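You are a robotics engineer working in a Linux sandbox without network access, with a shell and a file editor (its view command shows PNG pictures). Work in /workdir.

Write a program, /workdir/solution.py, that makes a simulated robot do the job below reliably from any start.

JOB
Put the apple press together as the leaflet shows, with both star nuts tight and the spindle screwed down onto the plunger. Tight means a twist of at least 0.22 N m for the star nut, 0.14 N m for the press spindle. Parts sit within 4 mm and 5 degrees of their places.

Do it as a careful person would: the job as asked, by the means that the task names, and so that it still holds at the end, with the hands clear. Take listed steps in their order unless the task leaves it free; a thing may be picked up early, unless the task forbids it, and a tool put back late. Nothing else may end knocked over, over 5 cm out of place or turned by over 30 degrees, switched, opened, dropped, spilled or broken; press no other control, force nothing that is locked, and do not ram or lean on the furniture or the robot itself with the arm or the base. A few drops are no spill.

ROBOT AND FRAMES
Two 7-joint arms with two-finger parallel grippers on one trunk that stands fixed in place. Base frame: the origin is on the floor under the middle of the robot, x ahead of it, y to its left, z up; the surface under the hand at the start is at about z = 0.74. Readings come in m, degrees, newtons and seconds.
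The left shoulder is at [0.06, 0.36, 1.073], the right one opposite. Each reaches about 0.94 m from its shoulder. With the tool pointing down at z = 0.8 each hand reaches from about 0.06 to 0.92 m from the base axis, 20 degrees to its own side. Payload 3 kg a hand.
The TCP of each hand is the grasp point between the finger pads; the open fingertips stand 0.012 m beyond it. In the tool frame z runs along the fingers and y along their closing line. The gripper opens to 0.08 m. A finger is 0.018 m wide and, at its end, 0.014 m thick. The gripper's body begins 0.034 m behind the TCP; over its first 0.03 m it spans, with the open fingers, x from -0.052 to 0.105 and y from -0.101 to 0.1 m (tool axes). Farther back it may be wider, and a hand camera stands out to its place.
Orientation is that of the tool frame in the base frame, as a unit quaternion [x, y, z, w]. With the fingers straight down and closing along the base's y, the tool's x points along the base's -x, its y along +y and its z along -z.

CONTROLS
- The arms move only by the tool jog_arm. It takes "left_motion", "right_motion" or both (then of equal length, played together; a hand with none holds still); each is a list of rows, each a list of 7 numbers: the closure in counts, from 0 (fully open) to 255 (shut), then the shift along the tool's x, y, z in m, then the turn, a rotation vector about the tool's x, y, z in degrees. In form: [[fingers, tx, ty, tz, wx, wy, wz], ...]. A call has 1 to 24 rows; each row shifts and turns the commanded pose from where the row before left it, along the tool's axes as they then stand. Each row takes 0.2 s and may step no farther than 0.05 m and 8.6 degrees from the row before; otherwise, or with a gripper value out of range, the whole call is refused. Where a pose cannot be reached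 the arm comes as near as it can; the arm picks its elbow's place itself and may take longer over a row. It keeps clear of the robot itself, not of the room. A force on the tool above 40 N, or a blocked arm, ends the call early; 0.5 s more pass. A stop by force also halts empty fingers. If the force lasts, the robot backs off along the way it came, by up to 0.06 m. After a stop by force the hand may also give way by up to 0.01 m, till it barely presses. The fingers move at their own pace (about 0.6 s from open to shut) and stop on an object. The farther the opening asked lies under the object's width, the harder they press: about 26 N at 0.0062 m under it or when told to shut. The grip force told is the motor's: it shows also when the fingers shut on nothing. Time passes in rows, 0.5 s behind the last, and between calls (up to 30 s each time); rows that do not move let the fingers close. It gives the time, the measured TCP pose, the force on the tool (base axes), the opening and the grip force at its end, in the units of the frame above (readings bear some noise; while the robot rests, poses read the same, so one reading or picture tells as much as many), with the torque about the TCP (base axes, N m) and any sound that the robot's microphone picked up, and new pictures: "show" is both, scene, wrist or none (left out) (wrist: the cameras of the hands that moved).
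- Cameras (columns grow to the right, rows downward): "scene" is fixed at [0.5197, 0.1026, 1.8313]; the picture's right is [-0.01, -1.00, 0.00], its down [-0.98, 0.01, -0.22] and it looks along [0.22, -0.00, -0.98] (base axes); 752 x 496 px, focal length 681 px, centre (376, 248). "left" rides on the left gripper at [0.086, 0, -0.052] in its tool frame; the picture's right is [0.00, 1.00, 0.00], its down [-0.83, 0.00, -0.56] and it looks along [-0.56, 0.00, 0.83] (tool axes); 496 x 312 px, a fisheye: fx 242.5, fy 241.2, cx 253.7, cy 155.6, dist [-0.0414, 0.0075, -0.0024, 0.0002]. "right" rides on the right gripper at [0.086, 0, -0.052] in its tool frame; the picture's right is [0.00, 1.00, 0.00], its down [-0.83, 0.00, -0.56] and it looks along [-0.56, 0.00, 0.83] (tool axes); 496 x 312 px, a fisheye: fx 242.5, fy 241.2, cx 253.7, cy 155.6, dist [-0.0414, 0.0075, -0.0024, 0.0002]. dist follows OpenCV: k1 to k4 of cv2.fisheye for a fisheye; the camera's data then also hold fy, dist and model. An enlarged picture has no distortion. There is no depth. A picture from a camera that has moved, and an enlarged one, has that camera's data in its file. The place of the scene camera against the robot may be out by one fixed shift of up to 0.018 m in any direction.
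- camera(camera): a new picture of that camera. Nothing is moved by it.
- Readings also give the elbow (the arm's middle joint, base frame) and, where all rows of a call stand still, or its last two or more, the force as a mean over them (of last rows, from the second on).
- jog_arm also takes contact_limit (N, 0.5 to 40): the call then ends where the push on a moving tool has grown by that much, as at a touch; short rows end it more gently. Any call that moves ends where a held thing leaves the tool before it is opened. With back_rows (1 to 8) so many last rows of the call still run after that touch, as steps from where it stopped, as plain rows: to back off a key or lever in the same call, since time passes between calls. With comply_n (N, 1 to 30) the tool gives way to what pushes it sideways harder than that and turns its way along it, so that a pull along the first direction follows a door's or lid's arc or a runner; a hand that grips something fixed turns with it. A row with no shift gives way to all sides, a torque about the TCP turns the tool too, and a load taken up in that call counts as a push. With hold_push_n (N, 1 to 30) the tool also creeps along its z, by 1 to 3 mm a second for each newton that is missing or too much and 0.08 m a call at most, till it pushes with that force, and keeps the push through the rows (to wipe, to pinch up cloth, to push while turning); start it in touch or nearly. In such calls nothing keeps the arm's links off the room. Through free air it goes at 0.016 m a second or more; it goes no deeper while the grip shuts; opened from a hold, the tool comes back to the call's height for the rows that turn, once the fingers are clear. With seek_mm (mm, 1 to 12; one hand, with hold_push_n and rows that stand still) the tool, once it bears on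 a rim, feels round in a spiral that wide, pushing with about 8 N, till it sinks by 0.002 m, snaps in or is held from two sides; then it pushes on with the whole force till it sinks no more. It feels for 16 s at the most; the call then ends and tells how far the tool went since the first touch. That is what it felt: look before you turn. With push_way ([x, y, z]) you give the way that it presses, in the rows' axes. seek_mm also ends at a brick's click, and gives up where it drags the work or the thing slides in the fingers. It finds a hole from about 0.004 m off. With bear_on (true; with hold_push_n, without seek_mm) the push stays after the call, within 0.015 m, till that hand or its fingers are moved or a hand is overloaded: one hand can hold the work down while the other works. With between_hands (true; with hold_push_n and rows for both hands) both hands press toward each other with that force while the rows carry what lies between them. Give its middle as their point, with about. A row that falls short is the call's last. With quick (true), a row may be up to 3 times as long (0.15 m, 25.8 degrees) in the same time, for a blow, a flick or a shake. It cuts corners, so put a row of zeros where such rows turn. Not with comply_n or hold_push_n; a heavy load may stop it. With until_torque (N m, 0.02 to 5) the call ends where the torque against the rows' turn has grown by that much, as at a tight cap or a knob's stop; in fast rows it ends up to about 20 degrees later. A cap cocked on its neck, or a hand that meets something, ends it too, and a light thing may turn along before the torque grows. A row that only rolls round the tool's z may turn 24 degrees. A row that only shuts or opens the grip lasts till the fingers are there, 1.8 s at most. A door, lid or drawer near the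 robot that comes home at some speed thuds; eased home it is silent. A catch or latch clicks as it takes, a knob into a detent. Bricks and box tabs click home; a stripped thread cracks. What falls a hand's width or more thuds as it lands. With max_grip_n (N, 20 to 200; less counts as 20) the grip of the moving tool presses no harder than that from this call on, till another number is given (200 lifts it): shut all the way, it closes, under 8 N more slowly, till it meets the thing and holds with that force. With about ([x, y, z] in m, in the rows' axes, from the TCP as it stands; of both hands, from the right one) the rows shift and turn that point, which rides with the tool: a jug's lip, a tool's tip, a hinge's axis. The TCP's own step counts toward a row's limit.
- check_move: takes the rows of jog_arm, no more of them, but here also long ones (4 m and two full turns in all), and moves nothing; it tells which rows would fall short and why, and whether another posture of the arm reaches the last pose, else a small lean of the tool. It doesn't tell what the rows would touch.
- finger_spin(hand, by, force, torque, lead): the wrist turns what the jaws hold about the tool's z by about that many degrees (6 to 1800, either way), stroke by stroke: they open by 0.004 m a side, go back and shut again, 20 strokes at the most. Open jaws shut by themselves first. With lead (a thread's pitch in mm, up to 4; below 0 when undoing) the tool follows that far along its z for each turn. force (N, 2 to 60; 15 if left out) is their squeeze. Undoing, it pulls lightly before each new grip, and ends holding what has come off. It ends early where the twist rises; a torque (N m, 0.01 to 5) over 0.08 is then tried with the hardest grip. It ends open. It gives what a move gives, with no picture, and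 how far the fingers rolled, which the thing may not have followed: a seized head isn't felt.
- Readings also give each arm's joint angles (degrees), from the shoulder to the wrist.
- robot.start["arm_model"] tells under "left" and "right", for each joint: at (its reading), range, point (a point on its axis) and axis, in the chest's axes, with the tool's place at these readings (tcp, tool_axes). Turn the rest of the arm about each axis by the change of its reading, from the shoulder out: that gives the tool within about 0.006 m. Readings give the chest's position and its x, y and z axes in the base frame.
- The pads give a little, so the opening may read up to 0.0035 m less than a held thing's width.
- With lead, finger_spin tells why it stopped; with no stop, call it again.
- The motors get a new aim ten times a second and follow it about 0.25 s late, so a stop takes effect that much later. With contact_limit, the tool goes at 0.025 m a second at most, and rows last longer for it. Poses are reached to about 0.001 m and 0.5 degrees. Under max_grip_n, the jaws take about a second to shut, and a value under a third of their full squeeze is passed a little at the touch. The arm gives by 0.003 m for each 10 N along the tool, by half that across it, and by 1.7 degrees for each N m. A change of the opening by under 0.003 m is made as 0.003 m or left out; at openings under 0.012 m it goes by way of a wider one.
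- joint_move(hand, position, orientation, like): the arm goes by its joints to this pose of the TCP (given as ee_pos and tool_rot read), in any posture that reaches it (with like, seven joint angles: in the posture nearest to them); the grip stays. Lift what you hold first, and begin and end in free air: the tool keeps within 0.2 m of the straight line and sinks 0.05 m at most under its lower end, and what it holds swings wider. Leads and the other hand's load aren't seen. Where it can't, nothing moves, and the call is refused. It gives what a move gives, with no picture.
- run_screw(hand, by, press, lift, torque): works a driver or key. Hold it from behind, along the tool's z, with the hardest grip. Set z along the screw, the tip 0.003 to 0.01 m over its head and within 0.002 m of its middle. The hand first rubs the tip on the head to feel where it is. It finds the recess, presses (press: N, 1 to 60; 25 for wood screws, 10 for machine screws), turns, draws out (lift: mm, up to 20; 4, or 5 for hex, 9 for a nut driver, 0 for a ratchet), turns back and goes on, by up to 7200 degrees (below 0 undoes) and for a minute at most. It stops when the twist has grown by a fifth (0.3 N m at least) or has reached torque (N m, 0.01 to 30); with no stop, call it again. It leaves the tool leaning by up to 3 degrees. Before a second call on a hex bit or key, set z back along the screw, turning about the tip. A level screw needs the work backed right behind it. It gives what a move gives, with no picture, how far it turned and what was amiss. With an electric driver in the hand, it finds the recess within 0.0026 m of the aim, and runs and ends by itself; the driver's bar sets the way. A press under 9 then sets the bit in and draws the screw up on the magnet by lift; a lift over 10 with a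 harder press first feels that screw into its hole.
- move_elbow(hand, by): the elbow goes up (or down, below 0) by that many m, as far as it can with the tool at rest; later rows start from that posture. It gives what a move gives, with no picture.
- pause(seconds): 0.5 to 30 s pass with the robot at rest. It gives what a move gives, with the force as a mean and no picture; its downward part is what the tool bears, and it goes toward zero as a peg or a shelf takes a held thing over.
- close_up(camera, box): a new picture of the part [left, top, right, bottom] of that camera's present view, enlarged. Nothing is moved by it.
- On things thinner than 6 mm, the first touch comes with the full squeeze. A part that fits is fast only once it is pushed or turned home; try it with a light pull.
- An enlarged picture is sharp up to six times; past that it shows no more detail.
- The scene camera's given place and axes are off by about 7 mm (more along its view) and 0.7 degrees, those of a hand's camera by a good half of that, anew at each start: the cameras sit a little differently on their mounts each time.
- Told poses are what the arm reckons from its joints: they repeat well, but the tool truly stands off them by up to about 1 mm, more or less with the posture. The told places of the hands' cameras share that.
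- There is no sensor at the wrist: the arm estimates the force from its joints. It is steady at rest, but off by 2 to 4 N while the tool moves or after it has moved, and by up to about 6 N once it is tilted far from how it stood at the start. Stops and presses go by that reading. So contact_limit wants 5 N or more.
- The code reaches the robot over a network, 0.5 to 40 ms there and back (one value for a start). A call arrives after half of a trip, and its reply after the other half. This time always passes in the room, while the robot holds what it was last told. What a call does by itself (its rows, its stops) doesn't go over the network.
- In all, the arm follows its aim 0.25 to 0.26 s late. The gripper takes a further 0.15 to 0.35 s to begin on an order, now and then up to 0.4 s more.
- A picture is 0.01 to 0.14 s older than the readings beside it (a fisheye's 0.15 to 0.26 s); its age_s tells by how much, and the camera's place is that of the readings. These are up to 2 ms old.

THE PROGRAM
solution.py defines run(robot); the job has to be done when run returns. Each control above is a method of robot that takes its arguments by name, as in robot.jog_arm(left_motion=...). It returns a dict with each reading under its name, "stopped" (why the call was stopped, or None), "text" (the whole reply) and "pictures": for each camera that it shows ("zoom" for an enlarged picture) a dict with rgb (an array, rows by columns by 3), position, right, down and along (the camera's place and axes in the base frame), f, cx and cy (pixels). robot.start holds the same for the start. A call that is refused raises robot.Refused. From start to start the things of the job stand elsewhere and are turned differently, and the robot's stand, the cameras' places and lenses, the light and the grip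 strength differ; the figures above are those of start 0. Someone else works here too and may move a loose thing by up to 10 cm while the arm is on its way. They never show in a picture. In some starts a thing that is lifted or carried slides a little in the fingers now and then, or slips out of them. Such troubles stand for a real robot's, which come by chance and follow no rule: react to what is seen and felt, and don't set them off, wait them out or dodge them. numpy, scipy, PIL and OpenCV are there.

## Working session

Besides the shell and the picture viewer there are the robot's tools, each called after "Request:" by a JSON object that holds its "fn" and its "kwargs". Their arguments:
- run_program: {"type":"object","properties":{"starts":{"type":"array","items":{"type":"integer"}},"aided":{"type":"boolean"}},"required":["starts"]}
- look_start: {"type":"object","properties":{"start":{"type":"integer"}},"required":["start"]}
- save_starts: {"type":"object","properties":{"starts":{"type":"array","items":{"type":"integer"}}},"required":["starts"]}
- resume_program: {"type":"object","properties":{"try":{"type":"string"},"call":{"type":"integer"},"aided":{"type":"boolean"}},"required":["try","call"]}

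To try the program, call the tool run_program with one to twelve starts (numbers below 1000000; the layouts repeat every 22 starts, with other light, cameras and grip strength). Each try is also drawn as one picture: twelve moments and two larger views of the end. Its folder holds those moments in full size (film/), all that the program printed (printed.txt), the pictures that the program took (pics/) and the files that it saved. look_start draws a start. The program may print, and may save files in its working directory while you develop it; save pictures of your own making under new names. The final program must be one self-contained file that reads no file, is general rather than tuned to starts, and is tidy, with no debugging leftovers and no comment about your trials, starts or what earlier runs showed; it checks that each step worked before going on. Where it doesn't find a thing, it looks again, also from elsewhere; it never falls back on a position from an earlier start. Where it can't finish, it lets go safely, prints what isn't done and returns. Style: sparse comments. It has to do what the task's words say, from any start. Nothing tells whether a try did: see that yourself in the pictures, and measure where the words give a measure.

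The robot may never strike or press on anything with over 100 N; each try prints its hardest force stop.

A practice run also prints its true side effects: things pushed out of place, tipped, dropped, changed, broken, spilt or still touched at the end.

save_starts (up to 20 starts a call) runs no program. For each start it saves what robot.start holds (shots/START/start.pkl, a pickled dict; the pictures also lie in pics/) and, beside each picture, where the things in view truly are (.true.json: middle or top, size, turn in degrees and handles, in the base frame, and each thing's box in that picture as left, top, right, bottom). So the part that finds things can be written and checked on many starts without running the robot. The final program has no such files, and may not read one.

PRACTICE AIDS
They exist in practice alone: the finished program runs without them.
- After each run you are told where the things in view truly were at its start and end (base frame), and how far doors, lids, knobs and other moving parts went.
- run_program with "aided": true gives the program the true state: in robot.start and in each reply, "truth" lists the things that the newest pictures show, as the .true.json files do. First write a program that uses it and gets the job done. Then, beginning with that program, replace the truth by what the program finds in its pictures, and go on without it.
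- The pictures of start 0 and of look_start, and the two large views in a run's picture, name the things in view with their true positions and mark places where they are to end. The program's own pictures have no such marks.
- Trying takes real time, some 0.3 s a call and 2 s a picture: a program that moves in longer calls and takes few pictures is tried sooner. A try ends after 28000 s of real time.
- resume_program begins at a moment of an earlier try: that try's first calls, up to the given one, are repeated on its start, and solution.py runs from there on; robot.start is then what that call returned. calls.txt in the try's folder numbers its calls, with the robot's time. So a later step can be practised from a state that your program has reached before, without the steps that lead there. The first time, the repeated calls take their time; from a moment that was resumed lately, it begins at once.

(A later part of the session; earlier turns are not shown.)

View /workdir/v/a.png

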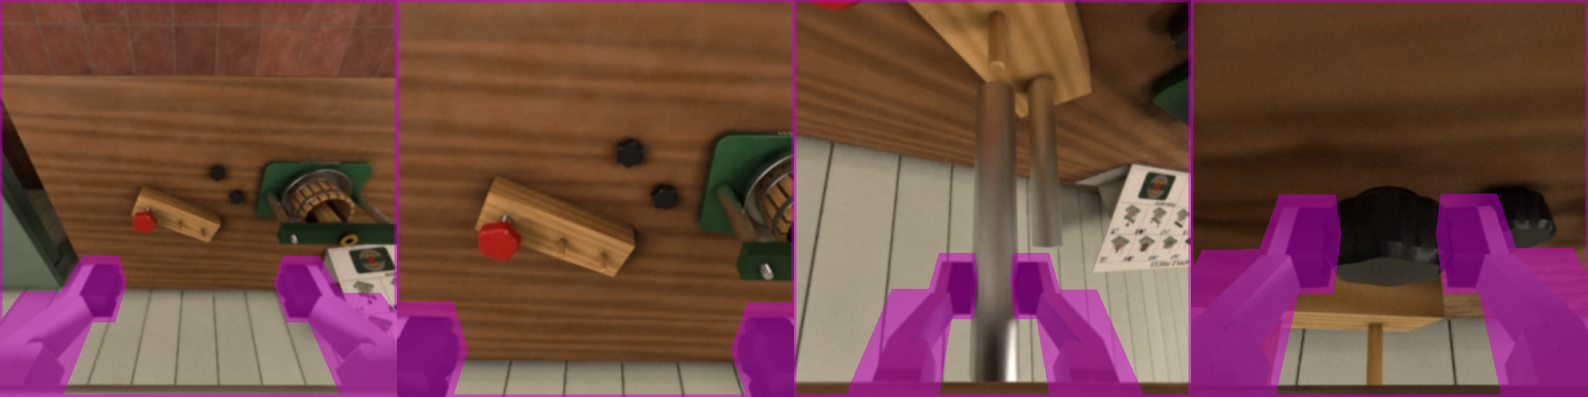

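```bash
cd /workdir && cat build.sh && wc -l src/*.py && cat src/a_head.py src/b_shapes.py src/c_parts.py
```

```text
#!/bin/bash
cd /workdir
if [ "$1" = final ]; then cat src/[a-i]_*.py > solution.py; else cat src/[a-i]_*.py src/zdev.py $@ > solution.py; fi
python3 -c "compile(open('solution.py').read(),'solution.py','exec')"
   122 src/a_head.py
   157 src/b_shapes.py
    80 src/c_parts.py
   225 src/d_vision.py
    38 src/e1.py
    58 src/e2.py
    20 src/e3.py
    26 src/e3b.py
    35 src/e4.py
    21 src/e5.py
    14 src/e6.py
    20 src/e7.py
    21 src/e8.py
    59 src/e9.py
   221 src/e_arm.py
   108 src/f_kit.py
   160 src/g_plan.py
   261 src/h_bench.py
   365 src/i_job.py
    27 src/x1.py
    16 src/x2.py
    12 src/x3.py
   138 src/xlib.py
   104 src/zdev.py
  2308 total
"""Assembles the apple press with two arms, guided by the wrist cameras."""
import collections
import functools
import itertools
import operator

import cv2
import numpy as np
from scipy.spatial.transform import Rotation

TABLE = 0.74
UP = np.array([0.0, 0.0, 1.0])
DOWN = np.diag([-1.0, 1.0, -1.0])
first = operator.itemgetter(0)


class Trouble(Exception):
    """A step did not work, but may be tried again."""


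class GiveUp(Exception):
    """The job cannot be finished."""


# ---------------------------------------------------------------- geometry

def turn(vector):
    return cv2.Rodrigues(np.array(vector, float))[0]


def rotvec(R):
    return Rotation.from_matrix(R).as_rotvec()


def rx(deg):
    return turn([np.radians(deg), 0, 0])


def ry(deg):
    return turn([0, np.radians(deg), 0])


def rz(deg):
    return turn([0, 0, np.radians(deg)])


def norm(v):
    return np.sqrt(np.einsum('...i,...i', v, v))


def unit(v):
    return v / np.maximum(norm(v), 1e-12)[..., None]


def heading(v):
    return np.degrees(np.arctan2(v[1], v[0]))


def wrap(angle, period=360):
    return (angle + period / 2) % period - period / 2


def span(low, high, step):
    return np.linspace(low, high, int(np.ceil((high - low) / step - 1e-9)) + 1)


def grid(*axes):
    return np.array(list(itertools.product(*axes)), float)


def square(half, step):
    return grid(span(-half, half, step), span(-half, half, step), [0])


def swing(a, b):
    """The smallest rotation that takes direction a to direction b."""
    axis = np.cross(a, b)
    return turn(unit(axis) * np.arctan2(norm(axis), a @ b))


def orient(yaw=0, tilt=0, roll=0):
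    """Fingers leaning by tilt toward heading yaw; at roll 0 the camera is on the near side."""
    return rz(yaw) @ ry(-tilt) @ DOWN @ rz(roll)


class Pose:
    def __init__(self, p=(0, 0, 0), R=np.eye(3)):
        self.p, self.R = np.array(p, float), R

    def __matmul__(self, other):
        return Pose(self.at(other.p), self.R @ other.R)

    def inverse(self):
        return Pose(-self.p @ self.R, self.R.T)

    def at(self, points):
        return np.asarray(points, float) @ self.R.T + self.p

    def local(self, points):
        return (points - self.p) @ self.R

    def moved(self, shift):
        return Pose(self.p + shift, self.R)

    def raised(self, height):
        return self.moved(UP * height)

    def turned(self, R, about):
        return Pose(about + R @ (self.p - about), R @ self.R)

    @property
    def axis(self):
        return self.R[:, 2]

    @property
    def yaw(self):
        return heading(self.R[:, 0])

    @property
    def lean(self):
        return np.degrees(np.arccos(np.clip(self.R[2, 2], -1, 1)))


# ---------------------------------------------------------------- shapes

def loop(points):
    """A closed outline as rows of point and tangent."""
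    return np.hstack([points, unit(np.roll(points, -1, 0) - np.roll(points, 1, 0))])


def line(a, b, n):
    a, b = np.asarray(a, float), np.asarray(b, float)
    return np.hstack([a + np.outer((np.arange(n) + 0.5) / n, b - a), np.tile(unit(b - a), (n, 1))])


def circle(r, z, x=0.0, lobes=0, depth=0.0):
    a = np.linspace(0, 2 * np.pi, 48 if lobes else int(np.clip(r * 1500, 16, 64)), endpoint=False)
    r = r - depth * (1 - np.cos(lobes * a)) / 2
    return loop(np.stack([x + r * np.cos(a), r * np.sin(a), np.full(len(a), z)], 1))


def rectangle(length, width, z, corner=0.0):
    sides = []
    for k, (a, b) in enumerate([(length / 2, width / 2), (width / 2, length / 2)] * 2):
        side = line([corner - a, b, z], [a - corner, b, z], int(np.clip(a * 240, 6, 30)))
        sides.append(np.hstack([side[:, :3] @ rz(90 * k).T, side[:, 3:] @ rz(90 * k).T]))
    return np.vstack(sides)


def outside(*gaps):
    gaps = np.stack(gaps)
    return np.sqrt((np.maximum(gaps, 0) ** 2).sum(0)) + np.minimum(gaps.max(0), 0)


class Drum:
    """An upright cylinder or cone, hollow if it has a wall."""

    def __init__(self, r, z0, z1, x=0.0, top=None, wall=None, outlined=True):
        self.r, self.z0, self.z1, self.x = r, z0, z1, x
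        self.top, self.wall, self.outlined = top or r, wall, outlined
        widest = max(r, self.top)
        self.bounds = np.array([[x - widest, -widest, z0], [x + widest, widest, z1]])

    def distance(self, P):
        z = P[..., 2]
        out = np.hypot(P[..., 0] - self.x, P[..., 1]) - np.interp(z, [self.z0, self.z1], [self.r, self.top])
        if self.wall:
            out = np.maximum(out, -out - self.wall)
        return outside(out, np.maximum(self.z0 - z, z - self.z1))

    def surface(self, spacing):
        rings = [(np.interp(z, [self.z0, self.z1], [self.r, self.top]), z) for z in span(self.z0, self.z1, spacing)]
        if not self.wall:
            rings += [(r, z) for z in (self.z0, self.z1) for r in span(0, self.r, spacing)[:-1]]
        return np.array([[self.x + r * np.cos(a / r), r * np.sin(a / r), z]
                         for r, z in rings if r for a in span(0, 2 * np.pi * r, min(spacing, r))[1:]])

    def outline(self, eye):
        reach = np.hypot(eye[0] - self.x, eye[1])
        if not self.outlined or reach < 1.5 * self.r:
            return []
        half = np.arccos(self.r / reach) * np.array([-1, 1])
        n = int(np.clip((self.z1 - self.z0) * 400, 3, 30))
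        return [line([self.x + self.r * np.cos(a), self.r * np.sin(a), self.z0],
                     [self.x + self.top * np.cos(a), self.top * np.sin(a), self.z1], n)
                for a in np.arctan2(eye[1], eye[0] - self.x) + half]


class Star(Drum):
    """A lobed knob with a bevelled top; for clearance it counts as its core."""

    def __init__(self, r, lobes, depth, z0, z1, top):
        super().__init__(r - 0.9 * depth, z0, top - 0.0006)
        self.rims = [circle(r, z, 0, lobes, depth) for z in (z0, z1)]
        self.edges = self.rims + [circle(r - 0.0028, top, 0, lobes, 0.88 * depth)]

    def outline(self, eye):
        rays = self.rims[0][:, :3] - eye
        bearing = wrap(heading(rays.T) - heading(-eye))
        if np.ptp(bearing) > 90:
            return []
        return [line(self.rims[0][i, :3], self.rims[1][i, :3], 9) for i in (bearing.argmin(), bearing.argmax())]


class Box:
    def __init__(self, x, y, z):
        self.bounds = np.sort([x, y, z]).T

    def distance(self, P):
        return outside(*np.moveaxis(np.maximum(self.bounds[0] - P, P - self.bounds[1]), -1, 0))

    def surface(self, spacing):
        P = grid(*(span(low, high, spacing) for low, high in self.bounds.T))
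        return P[self.distance(P) > -1e-6]

    def outline(self, eye):
        return []


def slab(length, width, z0, z1):
    return Box((-length / 2, length / 2), (-width / 2, width / 2), (z0, z1))


class Shape:
    """Solids to keep clear of, edges to look for, and spots inside that show in a known colour."""

    def __init__(self, solids, edges=(), colour=None, spots=None, spacing=0.012):
        self.solids, self.edges, self.colour = solids, list(edges), colour
        self.spots = None if spots is None else spots[::len(spots) // 16 + 1, :3]
        corners = np.vstack([s.bounds for s in solids])
        self.bounds = np.array([corners.min(0), corners.max(0)])
        self.middle = self.bounds.mean(0)
        self.surface = np.vstack([s.surface(spacing) for s in solids])
        self.radius = norm(self.surface - self.middle).max()

    def distance(self, P):
        return np.min([s.distance(P) for s in self.solids], 0)

    def contours(self, eye):
        return np.vstack(self.edges + [edge for s in self.solids for edge in s.outline(eye)])


class Thing:
    def __init__(self, shape, pose=None):
        self.shape, self.pose = shape, pose

    @property
    def middle(self):
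        return self.pose.at(self.shape.middle)

    @property
    def surface(self):
        return self.pose.at(self.shape.surface)

    def clearance(self, P, limit):
        P = self.pose.local(P)
        low, high = self.shape.bounds
        P = P[((P > low - limit) & (P < high + limit)).all(-1)]
        return min(self.shape.distance(P).min(), limit) if len(P) else limit

    def gap(self, other, limit=0.04):
        if norm(self.middle - other.middle) > self.shape.radius + other.shape.radius + limit:
            return limit
        return min(self.clearance(other.surface, limit), other.clearance(self.surface, limit))

    def hides(self, P, eye):
        P, eye = self.pose.local(P), self.pose.local(eye)
        length = norm(eye - P)
        ray = (eye - P) / length[:, None] + 1e-12
        crossings = (self.shape.bounds[:, None] - P) / ray
        near, far = np.maximum(crossings.min(0).max(1), 0.001), np.minimum(crossings.max(0).min(1), length - 0.02)
        hidden = near < far
        if hidden.any():
            near, far = near[hidden, None], far[hidden, None]
            steps = np.minimum(near + 0.0006 + np.r_[0, np.arange(0.0015, (far - near).max(), 0.003)], far)
            path = P[hidden, None] + ray[hidden, None] * steps[..., None]
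            hidden[hidden] = (self.shape.distance(path) < -0.0004).any(1)
        return hidden


# Tests on log(red / green), log(green / blue) and brightness against the picture's median.
COLOURS = {
    'green': lambda rg, gb, v: (rg < 0.0) & (gb > 0.1),
    'red': lambda rg, gb, v: rg > 0.8,
    'black': lambda rg, gb, v: (v < 0.8) & (abs(rg - 0.1) < 0.2) & (gb < 0.33),
    'steel': lambda rg, gb, v: (v > 0.5) & (abs(rg - 0.1) < 0.15) & (gb < 0.33),
    'wood': lambda rg, gb, v: (gb - rg > 0.13) & (rg > 0.1) & (gb > 0.3),
    'paper': lambda rg, gb, v: (v > 1.2) & (abs(rg - 0.1) < 0.15) & (gb < 0.33),
}
RADII = (2, 3, 5, 8, 12)

ROD_X, ROD_TOP, PLATE = 0.1025, 0.184, 0.017
PEGS, SOCKETS, BLOCK_TOP = (-0.075, -0.01, 0.01, 0.075), (-0.075, 0.075), 0.045
ENDS = (ROD_X, -ROD_X)

BASE = Shape(
    [slab(0.249, 0.159, 0, 0.0156)] + [Drum(0.00425, PLATE, 0.168, x) for x in ENDS]
    + [Drum(0.00495, 0.168, 0.183, x) for x in ENDS]
    + [Box((0.046 * a, 0.059 * a), (0.046 * b, 0.059 * b), (PLATE, 0.025)) for a in (-1, 1) for b in (-1, 1)],
    [rectangle(0.249, 0.159, 0.0156, 0.02)] + [circle(0.0039, ROD_TOP, x) for x in ENDS]
    + [circle(0.00495, 0.168, x) for x in ENDS],
    'green', rectangle(0.22, 0.13, 0.01))
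BLOCK = Shape(
    [slab(0.22, 0.07, 0, BLOCK_TOP)] + [Drum(0.005, BLOCK_TOP, 0.08, x, outlined=False) for x in PEGS],
    [rectangle(0.22, 0.07, BLOCK_TOP), rectangle(0.22, 0.07, 0)],
    'wood', rectangle(0.19, 0.04, 0.035))
LEAFLET = Shape([slab(0.42, 0.297, -0.008, 0)], [rectangle(0.42, 0.297, 0)], 'paper', rectangle(0.38, 0.26, 0), 0.03)
DISH = Shape(
    [Drum(0.0695, 0, 0.03, top=0.08, wall=0.0025, outlined=False), Drum(0.069, 0, 0.0035, outlined=False),
     Drum(0.0445, 0.004, 0.0087, top=0.0415, outlined=False)],
    [circle(0.0799, 0.0301), circle(0.0683, 0.0041), circle(0.0418, 0.0091), circle(0.0449, 0.0041)],
    'steel', circle(0.055, 0.002))
CAGE = Shape(
    [Drum(0.0546, 0, 0.084, wall=0.008)],
    [circle(0.0546, 0.0841), circle(0.0465, 0.0841), circle(0.0465, 0), circle(0.0557, 0.0718), circle(0.0557, 0.0222)],
    'wood', circle(0.05, 0.08))
PLUNGER = Shape(
    [Drum(0.044, 0, 0.013), Drum(0.0171, 0.014, 0.113)],
    [circle(0.044, 0.013), circle(0.044, 0.0005), circle(0.016, 0.1145), circle(0.0171, 0.014), circle(0.0171, 0.113)],
    'wood', circle(0.034, 0.008))
TUBE = Shape(
    [Drum(0.0103, 0, 0.133, wall=0.0045)],
    [circle(r, z) for r in (0.0103, 0.0058) for z in (0, 0.133)])
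BEAM = Shape(
    [slab(0.244, 0.036, 0, 0.022), Drum(0.0148, 0.022, 0.0297)],
    [rectangle(0.244, 0.036, 0.0217), rectangle(0.244, 0.036, 0), circle(0.0148, 0.03), circle(0.0071, 0.03)]
    + [circle(0.0056, z, x) for x in ENDS for z in (0, 0.022)]
    + [line([x, y, 0], [x, y, 0.022], 5) for x in (-0.122, 0.122) for y in (-0.018, 0.018)],
    'green', np.vstack([line([0.025 * s, 0, 0.011], [0.09 * s, 0, 0.011], 7) for s in (-1, 1)]))
NUT_KNOB, SPINDLE_KNOB = Star(0.0185, 6, 0.0025, 0.0061, 0.019, 0.0222), Star(0.0277, 5, 0.0037, 0.0779, 0.0928, 0.096)
NUT = Shape(
    [NUT_KNOB, Drum(0.01, 0, 0.006, wall=0.005)],
    NUT_KNOB.edges + [circle(0.01, 0), circle(0.005, 0)],
    'black', circle(0.009, 0.014))
SPINDLE = Shape(
    [SPINDLE_KNOB, Drum(0.0063, 0.012, 0.075), Drum(0.005, 0, 0.012)],
    SPINDLE_KNOB.edges + [circle(0.005, 0)],
    'red', circle(0.015, 0.087))

PALM = Shape([Box((-0.024, 0.024), (-0.101, 0.101), (-0.07, -0.034)), Box((-0.032, 0.032), (-0.104, 0.104), (-0.115, -0.07))])
BRACKET = Shape([Box((0, x), (-0.022, 0.022), (-0.085, z)) for x, z in ((0.078, -0.035), (0.092, -0.044), (0.106, -0.056))]
                + [Box((-0.052, 0), (-0.035, 0.035), (-0.095, -0.04))])
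WRIST = Shape([Drum(0.052, -0.29, -0.115)], spacing=0.02)
FOREARM = Shape([Drum(0.065, -0.06, 0.39)], spacing=0.025)


@functools.cache
def finger_shape(width):
    solids, edges = [], []
    for s in (-1, 1):
        def y(out):
            return s * (width / 2 + out)
        solids += [Box((-0.0087, 0.0087), (y(0), y(0.014)), (-0.005, 0.0115)),
                   Box((-0.01, 0.01), (y(0.0105), y(0.028)), (-0.034, -0.0075))]
        edges += [line([0.00875, y(0.002), 0.0097], [0.00875, y(0.009), 0.0097], 8),
                  line([0.00875, y(0.0088), -0.004], [0.00875, y(0.0087), 0.008], 12),
                  line([-0.00875, y(0.0015), -0.005], [-0.00875, y(0.0085), -0.005], 8)]
    return Shape(solids, edges, spacing=0.007)
```

```bash
cd /workdir && cat src/d_vision.py src/e_arm.py
```

```text
# ---------------------------------------------------------------- vision

class View:
    """An enlarged wrist picture.

    mount corrects that hand's camera (shift and turn, tool axes) and shift the arm's reckoning of its place;
    views share these arrays where they share the error.
    """

    def __init__(self, picture, tool, width, mount, shift, screens=()):
        self.tool, self.mount, self.shift = tool, mount, shift
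        axes = np.array([picture['right'], picture['down'], picture['along']]).T
        self.told = tool.inverse() @ Pose(picture['position'], axes)
        self.fingers = Thing(finger_shape(round(width, 4)), tool)
        self.screens = [self.fingers, Thing(PALM, tool), *screens]
        self.f, self.centre = picture['f'], np.array([picture['cx'], picture['cy']])
        self.rgb = cv2.GaussianBlur(picture['rgb'].astype(np.float32), (0, 0), 1.1)
        self.size = np.array(self.rgb.shape[1::-1])
        own = np.pad(np.zeros(self.size[::-1] - 6, np.uint8), 3, constant_values=1)
        for solid in self.fingers.shape.solids:
            corners = self.project(tool.at(grid(*(solid.bounds + [[-0.0015], [0.0015]]).T)))
            cv2.fillConvexPoly(own, cv2.convexHull(np.int32(corners)), 1)
        self.within = own == 0
        self.gradient = np.gradient(np.sqrt(self.rgb + 10), axis=(1, 0))
        self.grain = np.median(norm(np.hypot(*self.gradient))) + 0.02
        self.maps = {}

    @property
    def camera(self):
        mounted = Pose(self.told.p + self.mount[:3], turn(self.mount[3:]) @ self.told.R)
        return (self.tool @ mounted).moved(self.shift)

    def project(self, P):
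        Q = self.camera.local(P)
        return self.centre + self.f * Q[..., :2] / np.maximum(Q[..., 2:], 1e-3)

    def inside(self, uv):
        return ((uv > 3) & (uv < self.size - 4)).all(-1)

    def pixels(self, P, shifts):
        """Flat pixel numbers of the points under each shift; what is out of the picture falls on its border."""
        camera = self.camera
        x, y, z = (np.float32(s)[:, None] + np.float32(q) for q, s in zip(camera.local(P).T, (shifts @ camera.R).T))
        scale = np.float32(self.f) / np.maximum(z, 1e-3)
        u, v = ((c * scale + np.float32(middle + 0.5)).clip(0, int(size) - 1).astype(np.int32)
                for c, middle, size in zip((x, y), self.centre, self.size))
        return v * np.int32(self.size[0]) + u

    def shows(self, P, things):
        eye = self.camera.p
        shown = self.inside(self.project(P))
        for thing in [*things, *self.screens]:
            if shown.any():
                shown[shown] = ~thing.hides(P[shown], eye)
        return shown

    def contours(self, thing, others=(), most=1000):
        """The points of a thing's edges that this picture can show, in the thing's frame."""
        E = thing.shape.contours(thing.pose.local(self.camera.p))
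        E = E[::len(E) // most + 1]
        return E[self.shows(thing.pose.at(E[:, :3]), [thing, *others])]

    def normals(self, P, tangents):
        uv = self.project(P)
        return uv, unit(self.project(P + 1e-4 * tangents) - uv)[:, ::-1] * [-1, 1]

    def edge(self, gx, gy, nx, ny):
        """The colour step across a normal, in units of the picture's grain; steps aslant count little."""
        across, along = ((gx * nx + gy * ny) ** 2).sum(-1), ((gy * nx - gx * ny) ** 2).sum(-1)
        return np.sqrt(across) * (across / (across + along + 1e-9)) ** 3 / self.grain

    def match(self, P, tangents, reach):
        """For each point: pixels to the likeliest edge, its strength, and pixels per metre of shift."""
        uv, normal = self.normals(P, tangents)
        offsets = np.arange(-reach - 1, reach + 2)
        at = uv[:, None] + offsets[:, None] * normal[:, None]
        beside = [(at + k * normal[:, None, ::-1] * [-1, 1]).astype(np.float32) for k in (-2, 0, 2)]
        gx, gy = (np.mean([cv2.remap(g, b, None, cv2.INTER_LINEAR) for b in beside], 0) for g in self.gradient)
        step = self.edge(gx, gy, *normal.T[..., None, None])
        before, here, after = step[:, :-2], step[:, 1:-1], step[:, 2:]
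        peaks = saturate(here) * ((here >= before) & (here > after))
        best = np.arange(len(P)), (peaks * here ** 0.3 * np.exp(-(offsets[1:-1] / reach) ** 2)).argmax(1)
        fine = (after - before)[best] / np.maximum(2 * (2 * here - before - after)[best], 1e-9)
        gain = np.stack([((self.project(P + 1e-5 * e) - uv) * normal).sum(1) for e in np.eye(3)], 1) / 1e-5
        return offsets[best[1] + 1] + np.clip(fine, -0.5, 0.5), peaks[best], gain

    def edges_near(self, radius):
        """For twelve directions, the strongest edge within radius pixels, less a share of the clutter."""
        if radius not in self.maps:
            disc = cv2.getStructuringElement(cv2.MORPH_ELLIPSE, (2 * radius + 1,) * 2)
            maps = np.array([cv2.dilate(saturate(self.edge(*self.gradient, np.cos(a), np.sin(a))), disc)
                             for a in np.arange(12) * np.pi / 12])
            self.maps[radius] = np.float32((maps - 0.6 * maps.mean(0)) * self.within).ravel()
        return self.maps[radius]

    def coloured(self, colour):
        if colour not in self.maps:
            r, g, b = np.log(self.rgb + 5).transpose(2, 0, 1)
            self.maps[colour] = (COLOURS[colour](r - g, g - b, np.exp(g - np.median(g))) & self.within).ravel()
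        return self.maps[colour]

    def tint(self, shape, pose, shifts=np.zeros((1, 3))):
        """For each shift, the share of the shape's spots that have its colour."""
        at = self.pixels(pose.at(shape.spots), shifts)
        return self.coloured(shape.colour)[at].sum(1) / np.maximum(self.within.ravel()[at].sum(1), len(shape.spots) / 3)


def saturate(step):
    return step ** 2 / (step ** 2 + 6)


def balance(normals):
    """Weights by which the few edges across a long thing count as much as the many along it."""
    spread = normals.T @ normals / len(normals) + 0.05 * np.eye(normals.shape[1])
    weights = (normals @ np.linalg.inv(spread) * normals).sum(1)
    return weights / weights.mean()


def fit(views, thing, slack, marks=(), screens=(), reaches=(8, 5, 3, 2), drift=0.0, mounts=False):
    """Move a thing till its edges lie on those in the views; returns how well they do (0 to 1).

    slack holds the expected errors of its pose (three shifts, three turns). The arms' reckoning may drift
    against the marks, which are things of known pose. With mounts, the cameras' corrections are found too.
    """
    pose_change = np.zeros(6)
    unknowns = [(pose_change, slack)] + [(v.shift, [drift] * 3) for v in views if drift]
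    unknowns += [(v.mount, [0.004] * 3 + [0.007] * 3) for v in views if mounts]
    unknowns = list({id(u[0]): u for u in unknowns}.values())
    starts = dict(zip([id(u[0]) for u in unknowns], np.cumsum([0] + [len(u[0]) for u in unknowns])))
    spread = np.concatenate([u[1] for u in unknowns]) + 1e-9
    seen, quality = {}, 0.0
    for reach in np.repeat(reaches, 2):
        rows, errors, weights, own = [], [], [], []
        for view in views:
            for body in [thing, *marks] + [view.fingers] * (mounts and int(reach) < 7):
                key = view, body, reach > 3
                if key not in seen:
                    seen[key] = view.contours(body, [t for t in (thing, *marks, *screens) if t is not body])
                if not len(seen[key]):
                    continue
                P = body.pose.at(seen[key][:, :3]) + view.shift * (body is view.fingers)
                error, weight, gain = view.match(P, seen[key][:, 3:] @ body.pose.R.T, reach)
                J = np.zeros((len(P), len(spread)))
                if body is thing:
                    J[:, :6] = np.hstack([gain, np.cross(P - body.pose.p, gain)])
                    own.append(weight * (abs(error) < 1.8) * balance(unit(gain)))
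                if drift and body is not view.fingers:
                    J[:, starts[id(view.shift)] + np.arange(3)] = -gain
                if mounts:
                    lever = np.cross(P - view.camera.p, gain)
                    J[:, starts[id(view.mount)] + np.arange(6)] = -np.hstack([gain @ view.tool.R, lever @ view.tool.R])
                rows.append(J * spread)
                errors.append(error)
                weights.append(weight)
        if sum(map(len, own)) < 12:
            return 0.0
        quality = np.concatenate(own).mean()
        J, error, weight = np.vstack(rows), np.concatenate(errors), np.concatenate(weights)
        sofar = np.concatenate([u[0] for u in unknowns]) / spread
        step = np.zeros(len(spread))
        for _ in range(5):
            w = 0.3 * weight / (1 + ((error - J @ step) / (0.6 * reach)) ** 2) ** 2
            step = np.linalg.solve(J.T * w @ J + np.eye(len(step)), J.T @ (w * error) - sofar)
        step *= spread
        thing.pose = Pose(thing.pose.p + step[:3], turn(step[3:6]) @ thing.pose.R)
        for values, _ in unknowns:
            values += step[starts[id(values)]:][:len(values)]
    return quality


def scan(views, shape, seeds, shifts, tolerance, screens=()):
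    """For each seed pose, the shift that suits the views best; as (score, pose), best first."""
    def tints(seed, tried):
        return np.max([v.tint(shape, seed, tried) for v in views], 0) if shape.colour else np.ones(len(tried))

    found = []
    for seed in seeds:
        if len(shifts) > 200 and tints(seed, shifts[::7]).max() < 0.3:
            continue
        tint = tints(seed, shifts)
        kept = shifts[tint > 0.4]
        if not len(kept):
            continue
        middle = kept.mean(0)
        total, count = 0.0, 0
        for view in views:
            E = view.contours(Thing(shape, seed.moved(middle)), screens, 110)
            if len(E) < 12:
                continue
            P = seed.at(E[:, :3])
            normal = view.normals(P + middle, E[:, 3:] @ seed.R.T)[1]
            direction = np.rint(np.arctan2(normal[:, 1], normal[:, 0]) * 12 / np.pi).astype(int) % 12
            radius = tolerance * view.f / norm(P.mean(0) + middle - view.camera.p)
            maps = view.edges_near(min(RADII, key=lambda r: abs(r - radius)))
            total = total + maps[view.pixels(P, kept) + np.int32(direction * view.within.size)] @ np.float32(balance(normal))
            count += len(E)
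        if count:
            score = total / (count + 15) + 0.2 * tint[tint > 0.4]
            found.append((score.max(), seed.moved(kept[score.argmax()])))
    return sorted(found, key=first, reverse=True)


def exposure(views, thing, screens):
    """The largest share of a thing's edges that one of the views can show."""
    return max(len(v.contours(thing, screens)) / len(thing.shape.contours(thing.pose.local(v.camera.p))) for v in views)


def rate(views, thing, slack, screens=(), **options):
    """Fit a thing and tell how sure that is, from its edges, its colour and how much of it shows."""
    for view in views:
        view.shift[:] = 0
    quality = fit(views, thing, slack, screens=screens, **options) * min(1.0, exposure(views, thing, screens) / 0.25)
    if thing.shape.colour:
        quality *= min(1.0, 0.3 + max(v.tint(thing.shape, thing.pose)[0] for v in views))
    return quality


def recognise(views, shape, seeds, shifts, tolerance, slack, screens=(), tries=5):
    """The best fitting pose around the seeds, as (quality, pose)."""
    rated = [(0.0, None)]
    for _, pose in scan(views, shape, seeds, shifts, tolerance, screens)[:tries]:
        thing = Thing(shape, pose)
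        rated.append((rate(views, thing, slack, screens), thing.pose))
    return max(rated, key=first)


# ---------------------------------------------------------------- arms

OPEN = 0.08
CAMERA = Pose([0.086, 0, -0.052], np.array([[0, 1, 0], [-0.8274, 0, -0.5615], [-0.5615, 0, 0.8274]]).T)
UPPER_ARM, LOWER_ARM = 0.3266, 0.3928


def facing(point, distance, R):
    """The tool pose whose camera has the point straight ahead."""
    return Pose(point - R @ CAMERA.at([0, 0, distance]), R)


def backed(tool, distance):
    return tool.moved(-distance * tool.axis)


class Arm:
    def __init__(self, robot, side):
        self.robot, self.side = robot, side
        self.sign = 1 if side == 'left' else -1
        self.shoulder = np.add(robot.start['chest position'], robot.start['arm_model'][side]['point'][0])
        self.lens = robot.start['pictures'][side]
        self.read(robot.start)
        self.aim = self.pose
        self.opening = OPEN
        self.mount = np.zeros(6)
        self.shift = self.other = None
        self.load = self.grasp = self.grip = None

    def read(self, reply):
        def value(name):
            return reply[f'{self.side}_{name}']
        self.pose = Pose(value('ee_pos'), Rotation.from_quat(value('tool_rot')).as_matrix())
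        self.width, self.moment, self.joints = value('width'), value('moment'), value('joint angles')
        self.stopped = reply.get('stopped')

    def wrist(self, tool):
        out = unit((tool.p - 0.207 * tool.axis - self.shoulder) * [1, 1, 0])
        return tool.p - 0.207 * tool.axis - 0.088 * swing(-UP, tool.axis) @ out

    def forearm(self, tool):
        """Its direction from the wrist, with the elbow up."""
        back = self.shoulder - self.wrist(tool)
        reach, back = min(norm(back), UPPER_ARM + LOWER_ARM - 1e-6), unit(back)
        along = (reach ** 2 + LOWER_ARM ** 2 - UPPER_ARM ** 2) / (2 * reach)
        return unit(along * back + np.sqrt(max(LOWER_ARM ** 2 - along ** 2, 0)) * unit(UP - back * back[2]))

    def bend(self, tool):
        """The sixth joint's angle, downward from the forearm's line; it has little range upward."""
        back = self.forearm(tool)
        return np.degrees(np.arctan2(tool.axis @ unit(back * back[2] - UP), -tool.axis @ back)) - 12

    def spare_reach(self, tool):
        return UPPER_ARM + LOWER_ARM - norm(self.wrist(tool) - self.shoulder)

    def roll(self, tool):
        """The last joint's angle from the middle of its range."""
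        level = DOWN @ swing(tool.axis, -UP) @ tool.R
        return wrap(heading(level[:, 0]) + heading(tool.p - self.shoulder) - 45 * self.sign)

    def reaches(self, tool):
        return 0.004 < self.spare_reach(tool) < 0.42 and abs(self.roll(tool)) < 150 and self.bend(tool) > -24

    def strain(self, tool):
        """How awkward a tool pose is for the arm."""
        out = unit((tool.p - self.shoulder) * [1, 1, 0])
        lean = min(tool.axis @ out, 0) ** 2 + np.cross(out, tool.axis)[2] ** 2
        limits = 0.6 * (self.roll(tool) / 150) ** 4 + 0.04 * max(8 - self.bend(tool), 0)
        return 2 * lean + limits + 10 * max(0.03 - self.spare_reach(tool), 0)

    def links(self, tool, width):
        """Fingers, palm, camera bracket, wrist and forearm."""
        hand = [Thing(shape, tool) for shape in (finger_shape(round(width, 3)), PALM, BRACKET, WRIST)]
        return hand + [Thing(FOREARM, Pose(self.wrist(tool), swing(UP, self.forearm(tool))))]

    def sweep(self, start, corners, goal, about=(0, 0, 0), step=0.04):
        """Poses along which the tool's point about passes the corners; the last joint stays off its stops."""
        points = np.array([start.at(about), *corners, goal.at(about)])
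        lengths = norm(np.diff(points, axis=0)) + 1e-6
        turning = lengths * (norm(np.diff(points, axis=0)[:, :2]) > 0.3 * lengths)
        turning = turning / turning.sum() if turning.any() else lengths / lengths.sum()
        leans = [rotvec(swing(-UP, pose.axis)) for pose in (start, goal)]
        rolls = [self.roll(pose) - heading(pose.p - self.shoulder) + 45 * self.sign for pose in (start, goal)]
        if abs(wrap(rolls[1] - rolls[0])) < 20:
            rolls[1] = rolls[0] + wrap(rolls[1] - rolls[0])
        angle = abs(rolls[1] - rolls[0]) + np.degrees(norm(leans[1] - leans[0]))
        poses, done = [], 0.0
        for a, b, length, share in zip(points, points[1:], lengths, turning):
            n = int(np.ceil((length + np.radians(angle * share) * norm(np.array(about))) / step))
            n = max(n, int(np.ceil(angle * share / 8)))
            poses += poses[-1:]
            for t in np.arange(1, n + 1) / n:
                u = done + share * t
                R = turn(leans[0] + u * (leans[1] - leans[0])) @ DOWN @ rz(rolls[0] + u * (rolls[1] - rolls[0]))
                poses.append(Pose(a + t * (b - a) - R @ about, R))
            done += share
        return poses

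    def rows(self, poses):
        counts = int(np.clip(round(255 * (1 - self.opening / OPEN)), 0, 255))
        steps = [a.inverse() @ b for a, b in zip([self.aim] + poses, poses)]
        return {self.side + '_motion': [[counts, *map(float, s.p), *map(float, np.degrees(rotvec(s.R)))] for s in steps]}

    def can_follow(self, *legs):
        stride = sum(map(len, legs)) // (25 - len(legs)) + 1
        rows = self.rows([pose for leg in legs for pose in leg[::-stride][::-1]])
        try:
            return 'fall short' not in self.robot.check_move(**rows)['text']
        except self.robot.Refused:
            return False

    def can_pass(self, *stops):
        return self.can_follow(*(self.sweep(a, [], b) for a, b in zip([self.aim, *stops], stops)))

    def follow(self, poses, **options):
        """Run through the poses; returns whether a touch or a twist ended that early."""
        poses = poses + poses[-1:] * 2
        while poses:
            batch, poses = poses[:24], poses[24:]
            reply = self.robot.jog_arm(**self.rows(batch), **options)
            self.read(reply)
            start, self.aim, self.shift = self.aim, batch[-1], None
            if self.stopped or 'out of reach' in reply['text']:
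                self.aim = self.pose
            self.carry()
            if self.stopped and 'left the tool' in self.stopped:
                self.rest()
                return True
            if self.stopped:
                if 'contact_limit' in options:
                    way = unit(batch[-1].p - start.p)
                    self.aim = Pose(start.p + way * (way @ (self.pose.p - start.p)), start.R)
                return True
            if self.aim is self.pose and (poses or norm(self.pose.p - batch[-1].p) > 0.003):
                raise Trouble(f'the {self.side} arm cannot reach that far')
        return False

    def carry(self):
        if not self.load:
            return
        if self.width < self.grasp.width * 0.4:
            part, self.load = self.load, None
            part.lose(self.pose @ self.grip)
            raise Trouble(f'the {part.name} slipped out of the {self.side} hand')
        self.load.pose = self.pose @ self.grip

    def move(self, goal, step=0.02, **options):
        return self.follow(self.sweep(self.aim, [], goal, step=step), **options)

    def feel(self, goal, step, limit=6):
        """Move gently; returns whether something is in the way. A single stop may be the force reading's noise."""
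        for attempt in range(8):
            before = self.pose.p
            if not self.move(goal, min(step, 0.002) if attempt else step, contact_limit=limit):
                return False
            if norm(self.pose.p - before) < 0.0012:
                break
        return True

    def arrive(self, goal):
        """After a move through free air: take out what the aim is off by."""
        for _ in range(2):
            if norm(self.pose.p - goal.p) < 0.002 and norm(rotvec(self.pose.R.T @ goal.R)) < 0.015:
                return
            self.rest()
            self.aim = self.pose
            if norm(self.pose.p - goal.p) > 0.015:
                break
            self.move(goal)
        if norm(self.pose.p - goal.p) > 0.005:
            raise Trouble(f'the {self.side} hand fell short of its goal')

    def settle(self, goal, point):
        """Bring a point of the tool to within a few tenths of a millimetre of where goal has it."""
        self.move(goal, 0.01)
        for _ in range(5):
            error = goal.at(point) - self.pose.at(point)
            if norm(error[:2]) < 0.0003 or norm(error) > 0.005:
                break
            self.move(self.aim.moved(error * [0.7, 0.7, 0.3]))
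        self.aim = Pose([*goal.p[:2], self.pose.p[2]], self.aim.R)

    @property
    def wound(self):
        return max(abs(self.joints[2]), abs(self.joints[4])) > 25

    def unwind(self):
        """Go back to the plain posture, elbow up, where the hand stands now."""
        like = [-heading(self.aim.p - self.shoulder), 0, 0, 130, 0, 60, 0]
        self.read(self.robot.joint_move(hand=self.side, position=self.aim.p.tolist(), like=[*map(float, like)],
                                        orientation=Rotation.from_matrix(self.aim.R).as_quat().tolist()))
        self.aim, self.shift = self.pose if self.stopped else self.aim, None

    def set_opening(self, opening):
        self.opening = opening
        self.follow([self.aim])

    def rest(self, seconds=0.6):
        self.read(self.robot.pause(seconds=seconds))
        self.carry()

    def look(self, points, margin=0.03):
        """An enlarged picture around the points."""
        if self.shift is None:
            self.rest()
            self.shift = np.zeros(3)
        Q = (self.pose @ CAMERA).local(np.atleast_2d(points))
        angle = np.arctan2(norm(Q[:, :2]), Q[:, 2])
        uv = unit(Q[:, :2]) * (self.lens['f'] * angle * (1 + self.lens['dist'][0] * angle ** 2))[:, None]
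        size = np.array(self.lens['rgb'].shape[1::-1])
        uv = np.clip(uv + [self.lens['cx'], self.lens['cy']], 0, size)
        half = np.clip(np.ptp(uv, axis=0).max() / 2 + margin * self.lens['f'] / norm(Q).mean(), 30, size.min() / 2 - 1)
        middle = np.clip((uv.min(0) + uv.max(0)) / 2, half, size - half)
        reply = self.robot.close_up(camera=self.side, box=[*map(float, middle - half), *map(float, middle + half)])
        screens = self.other.links(self.other.pose, self.other.width)
        return View(reply['pictures']['zoom'], self.pose, self.width, self.mount, self.shift, screens)

    def look_ahead(self, margin):
        return self.look((self.pose @ CAMERA).at([0, 0, 0.4]), margin)
```

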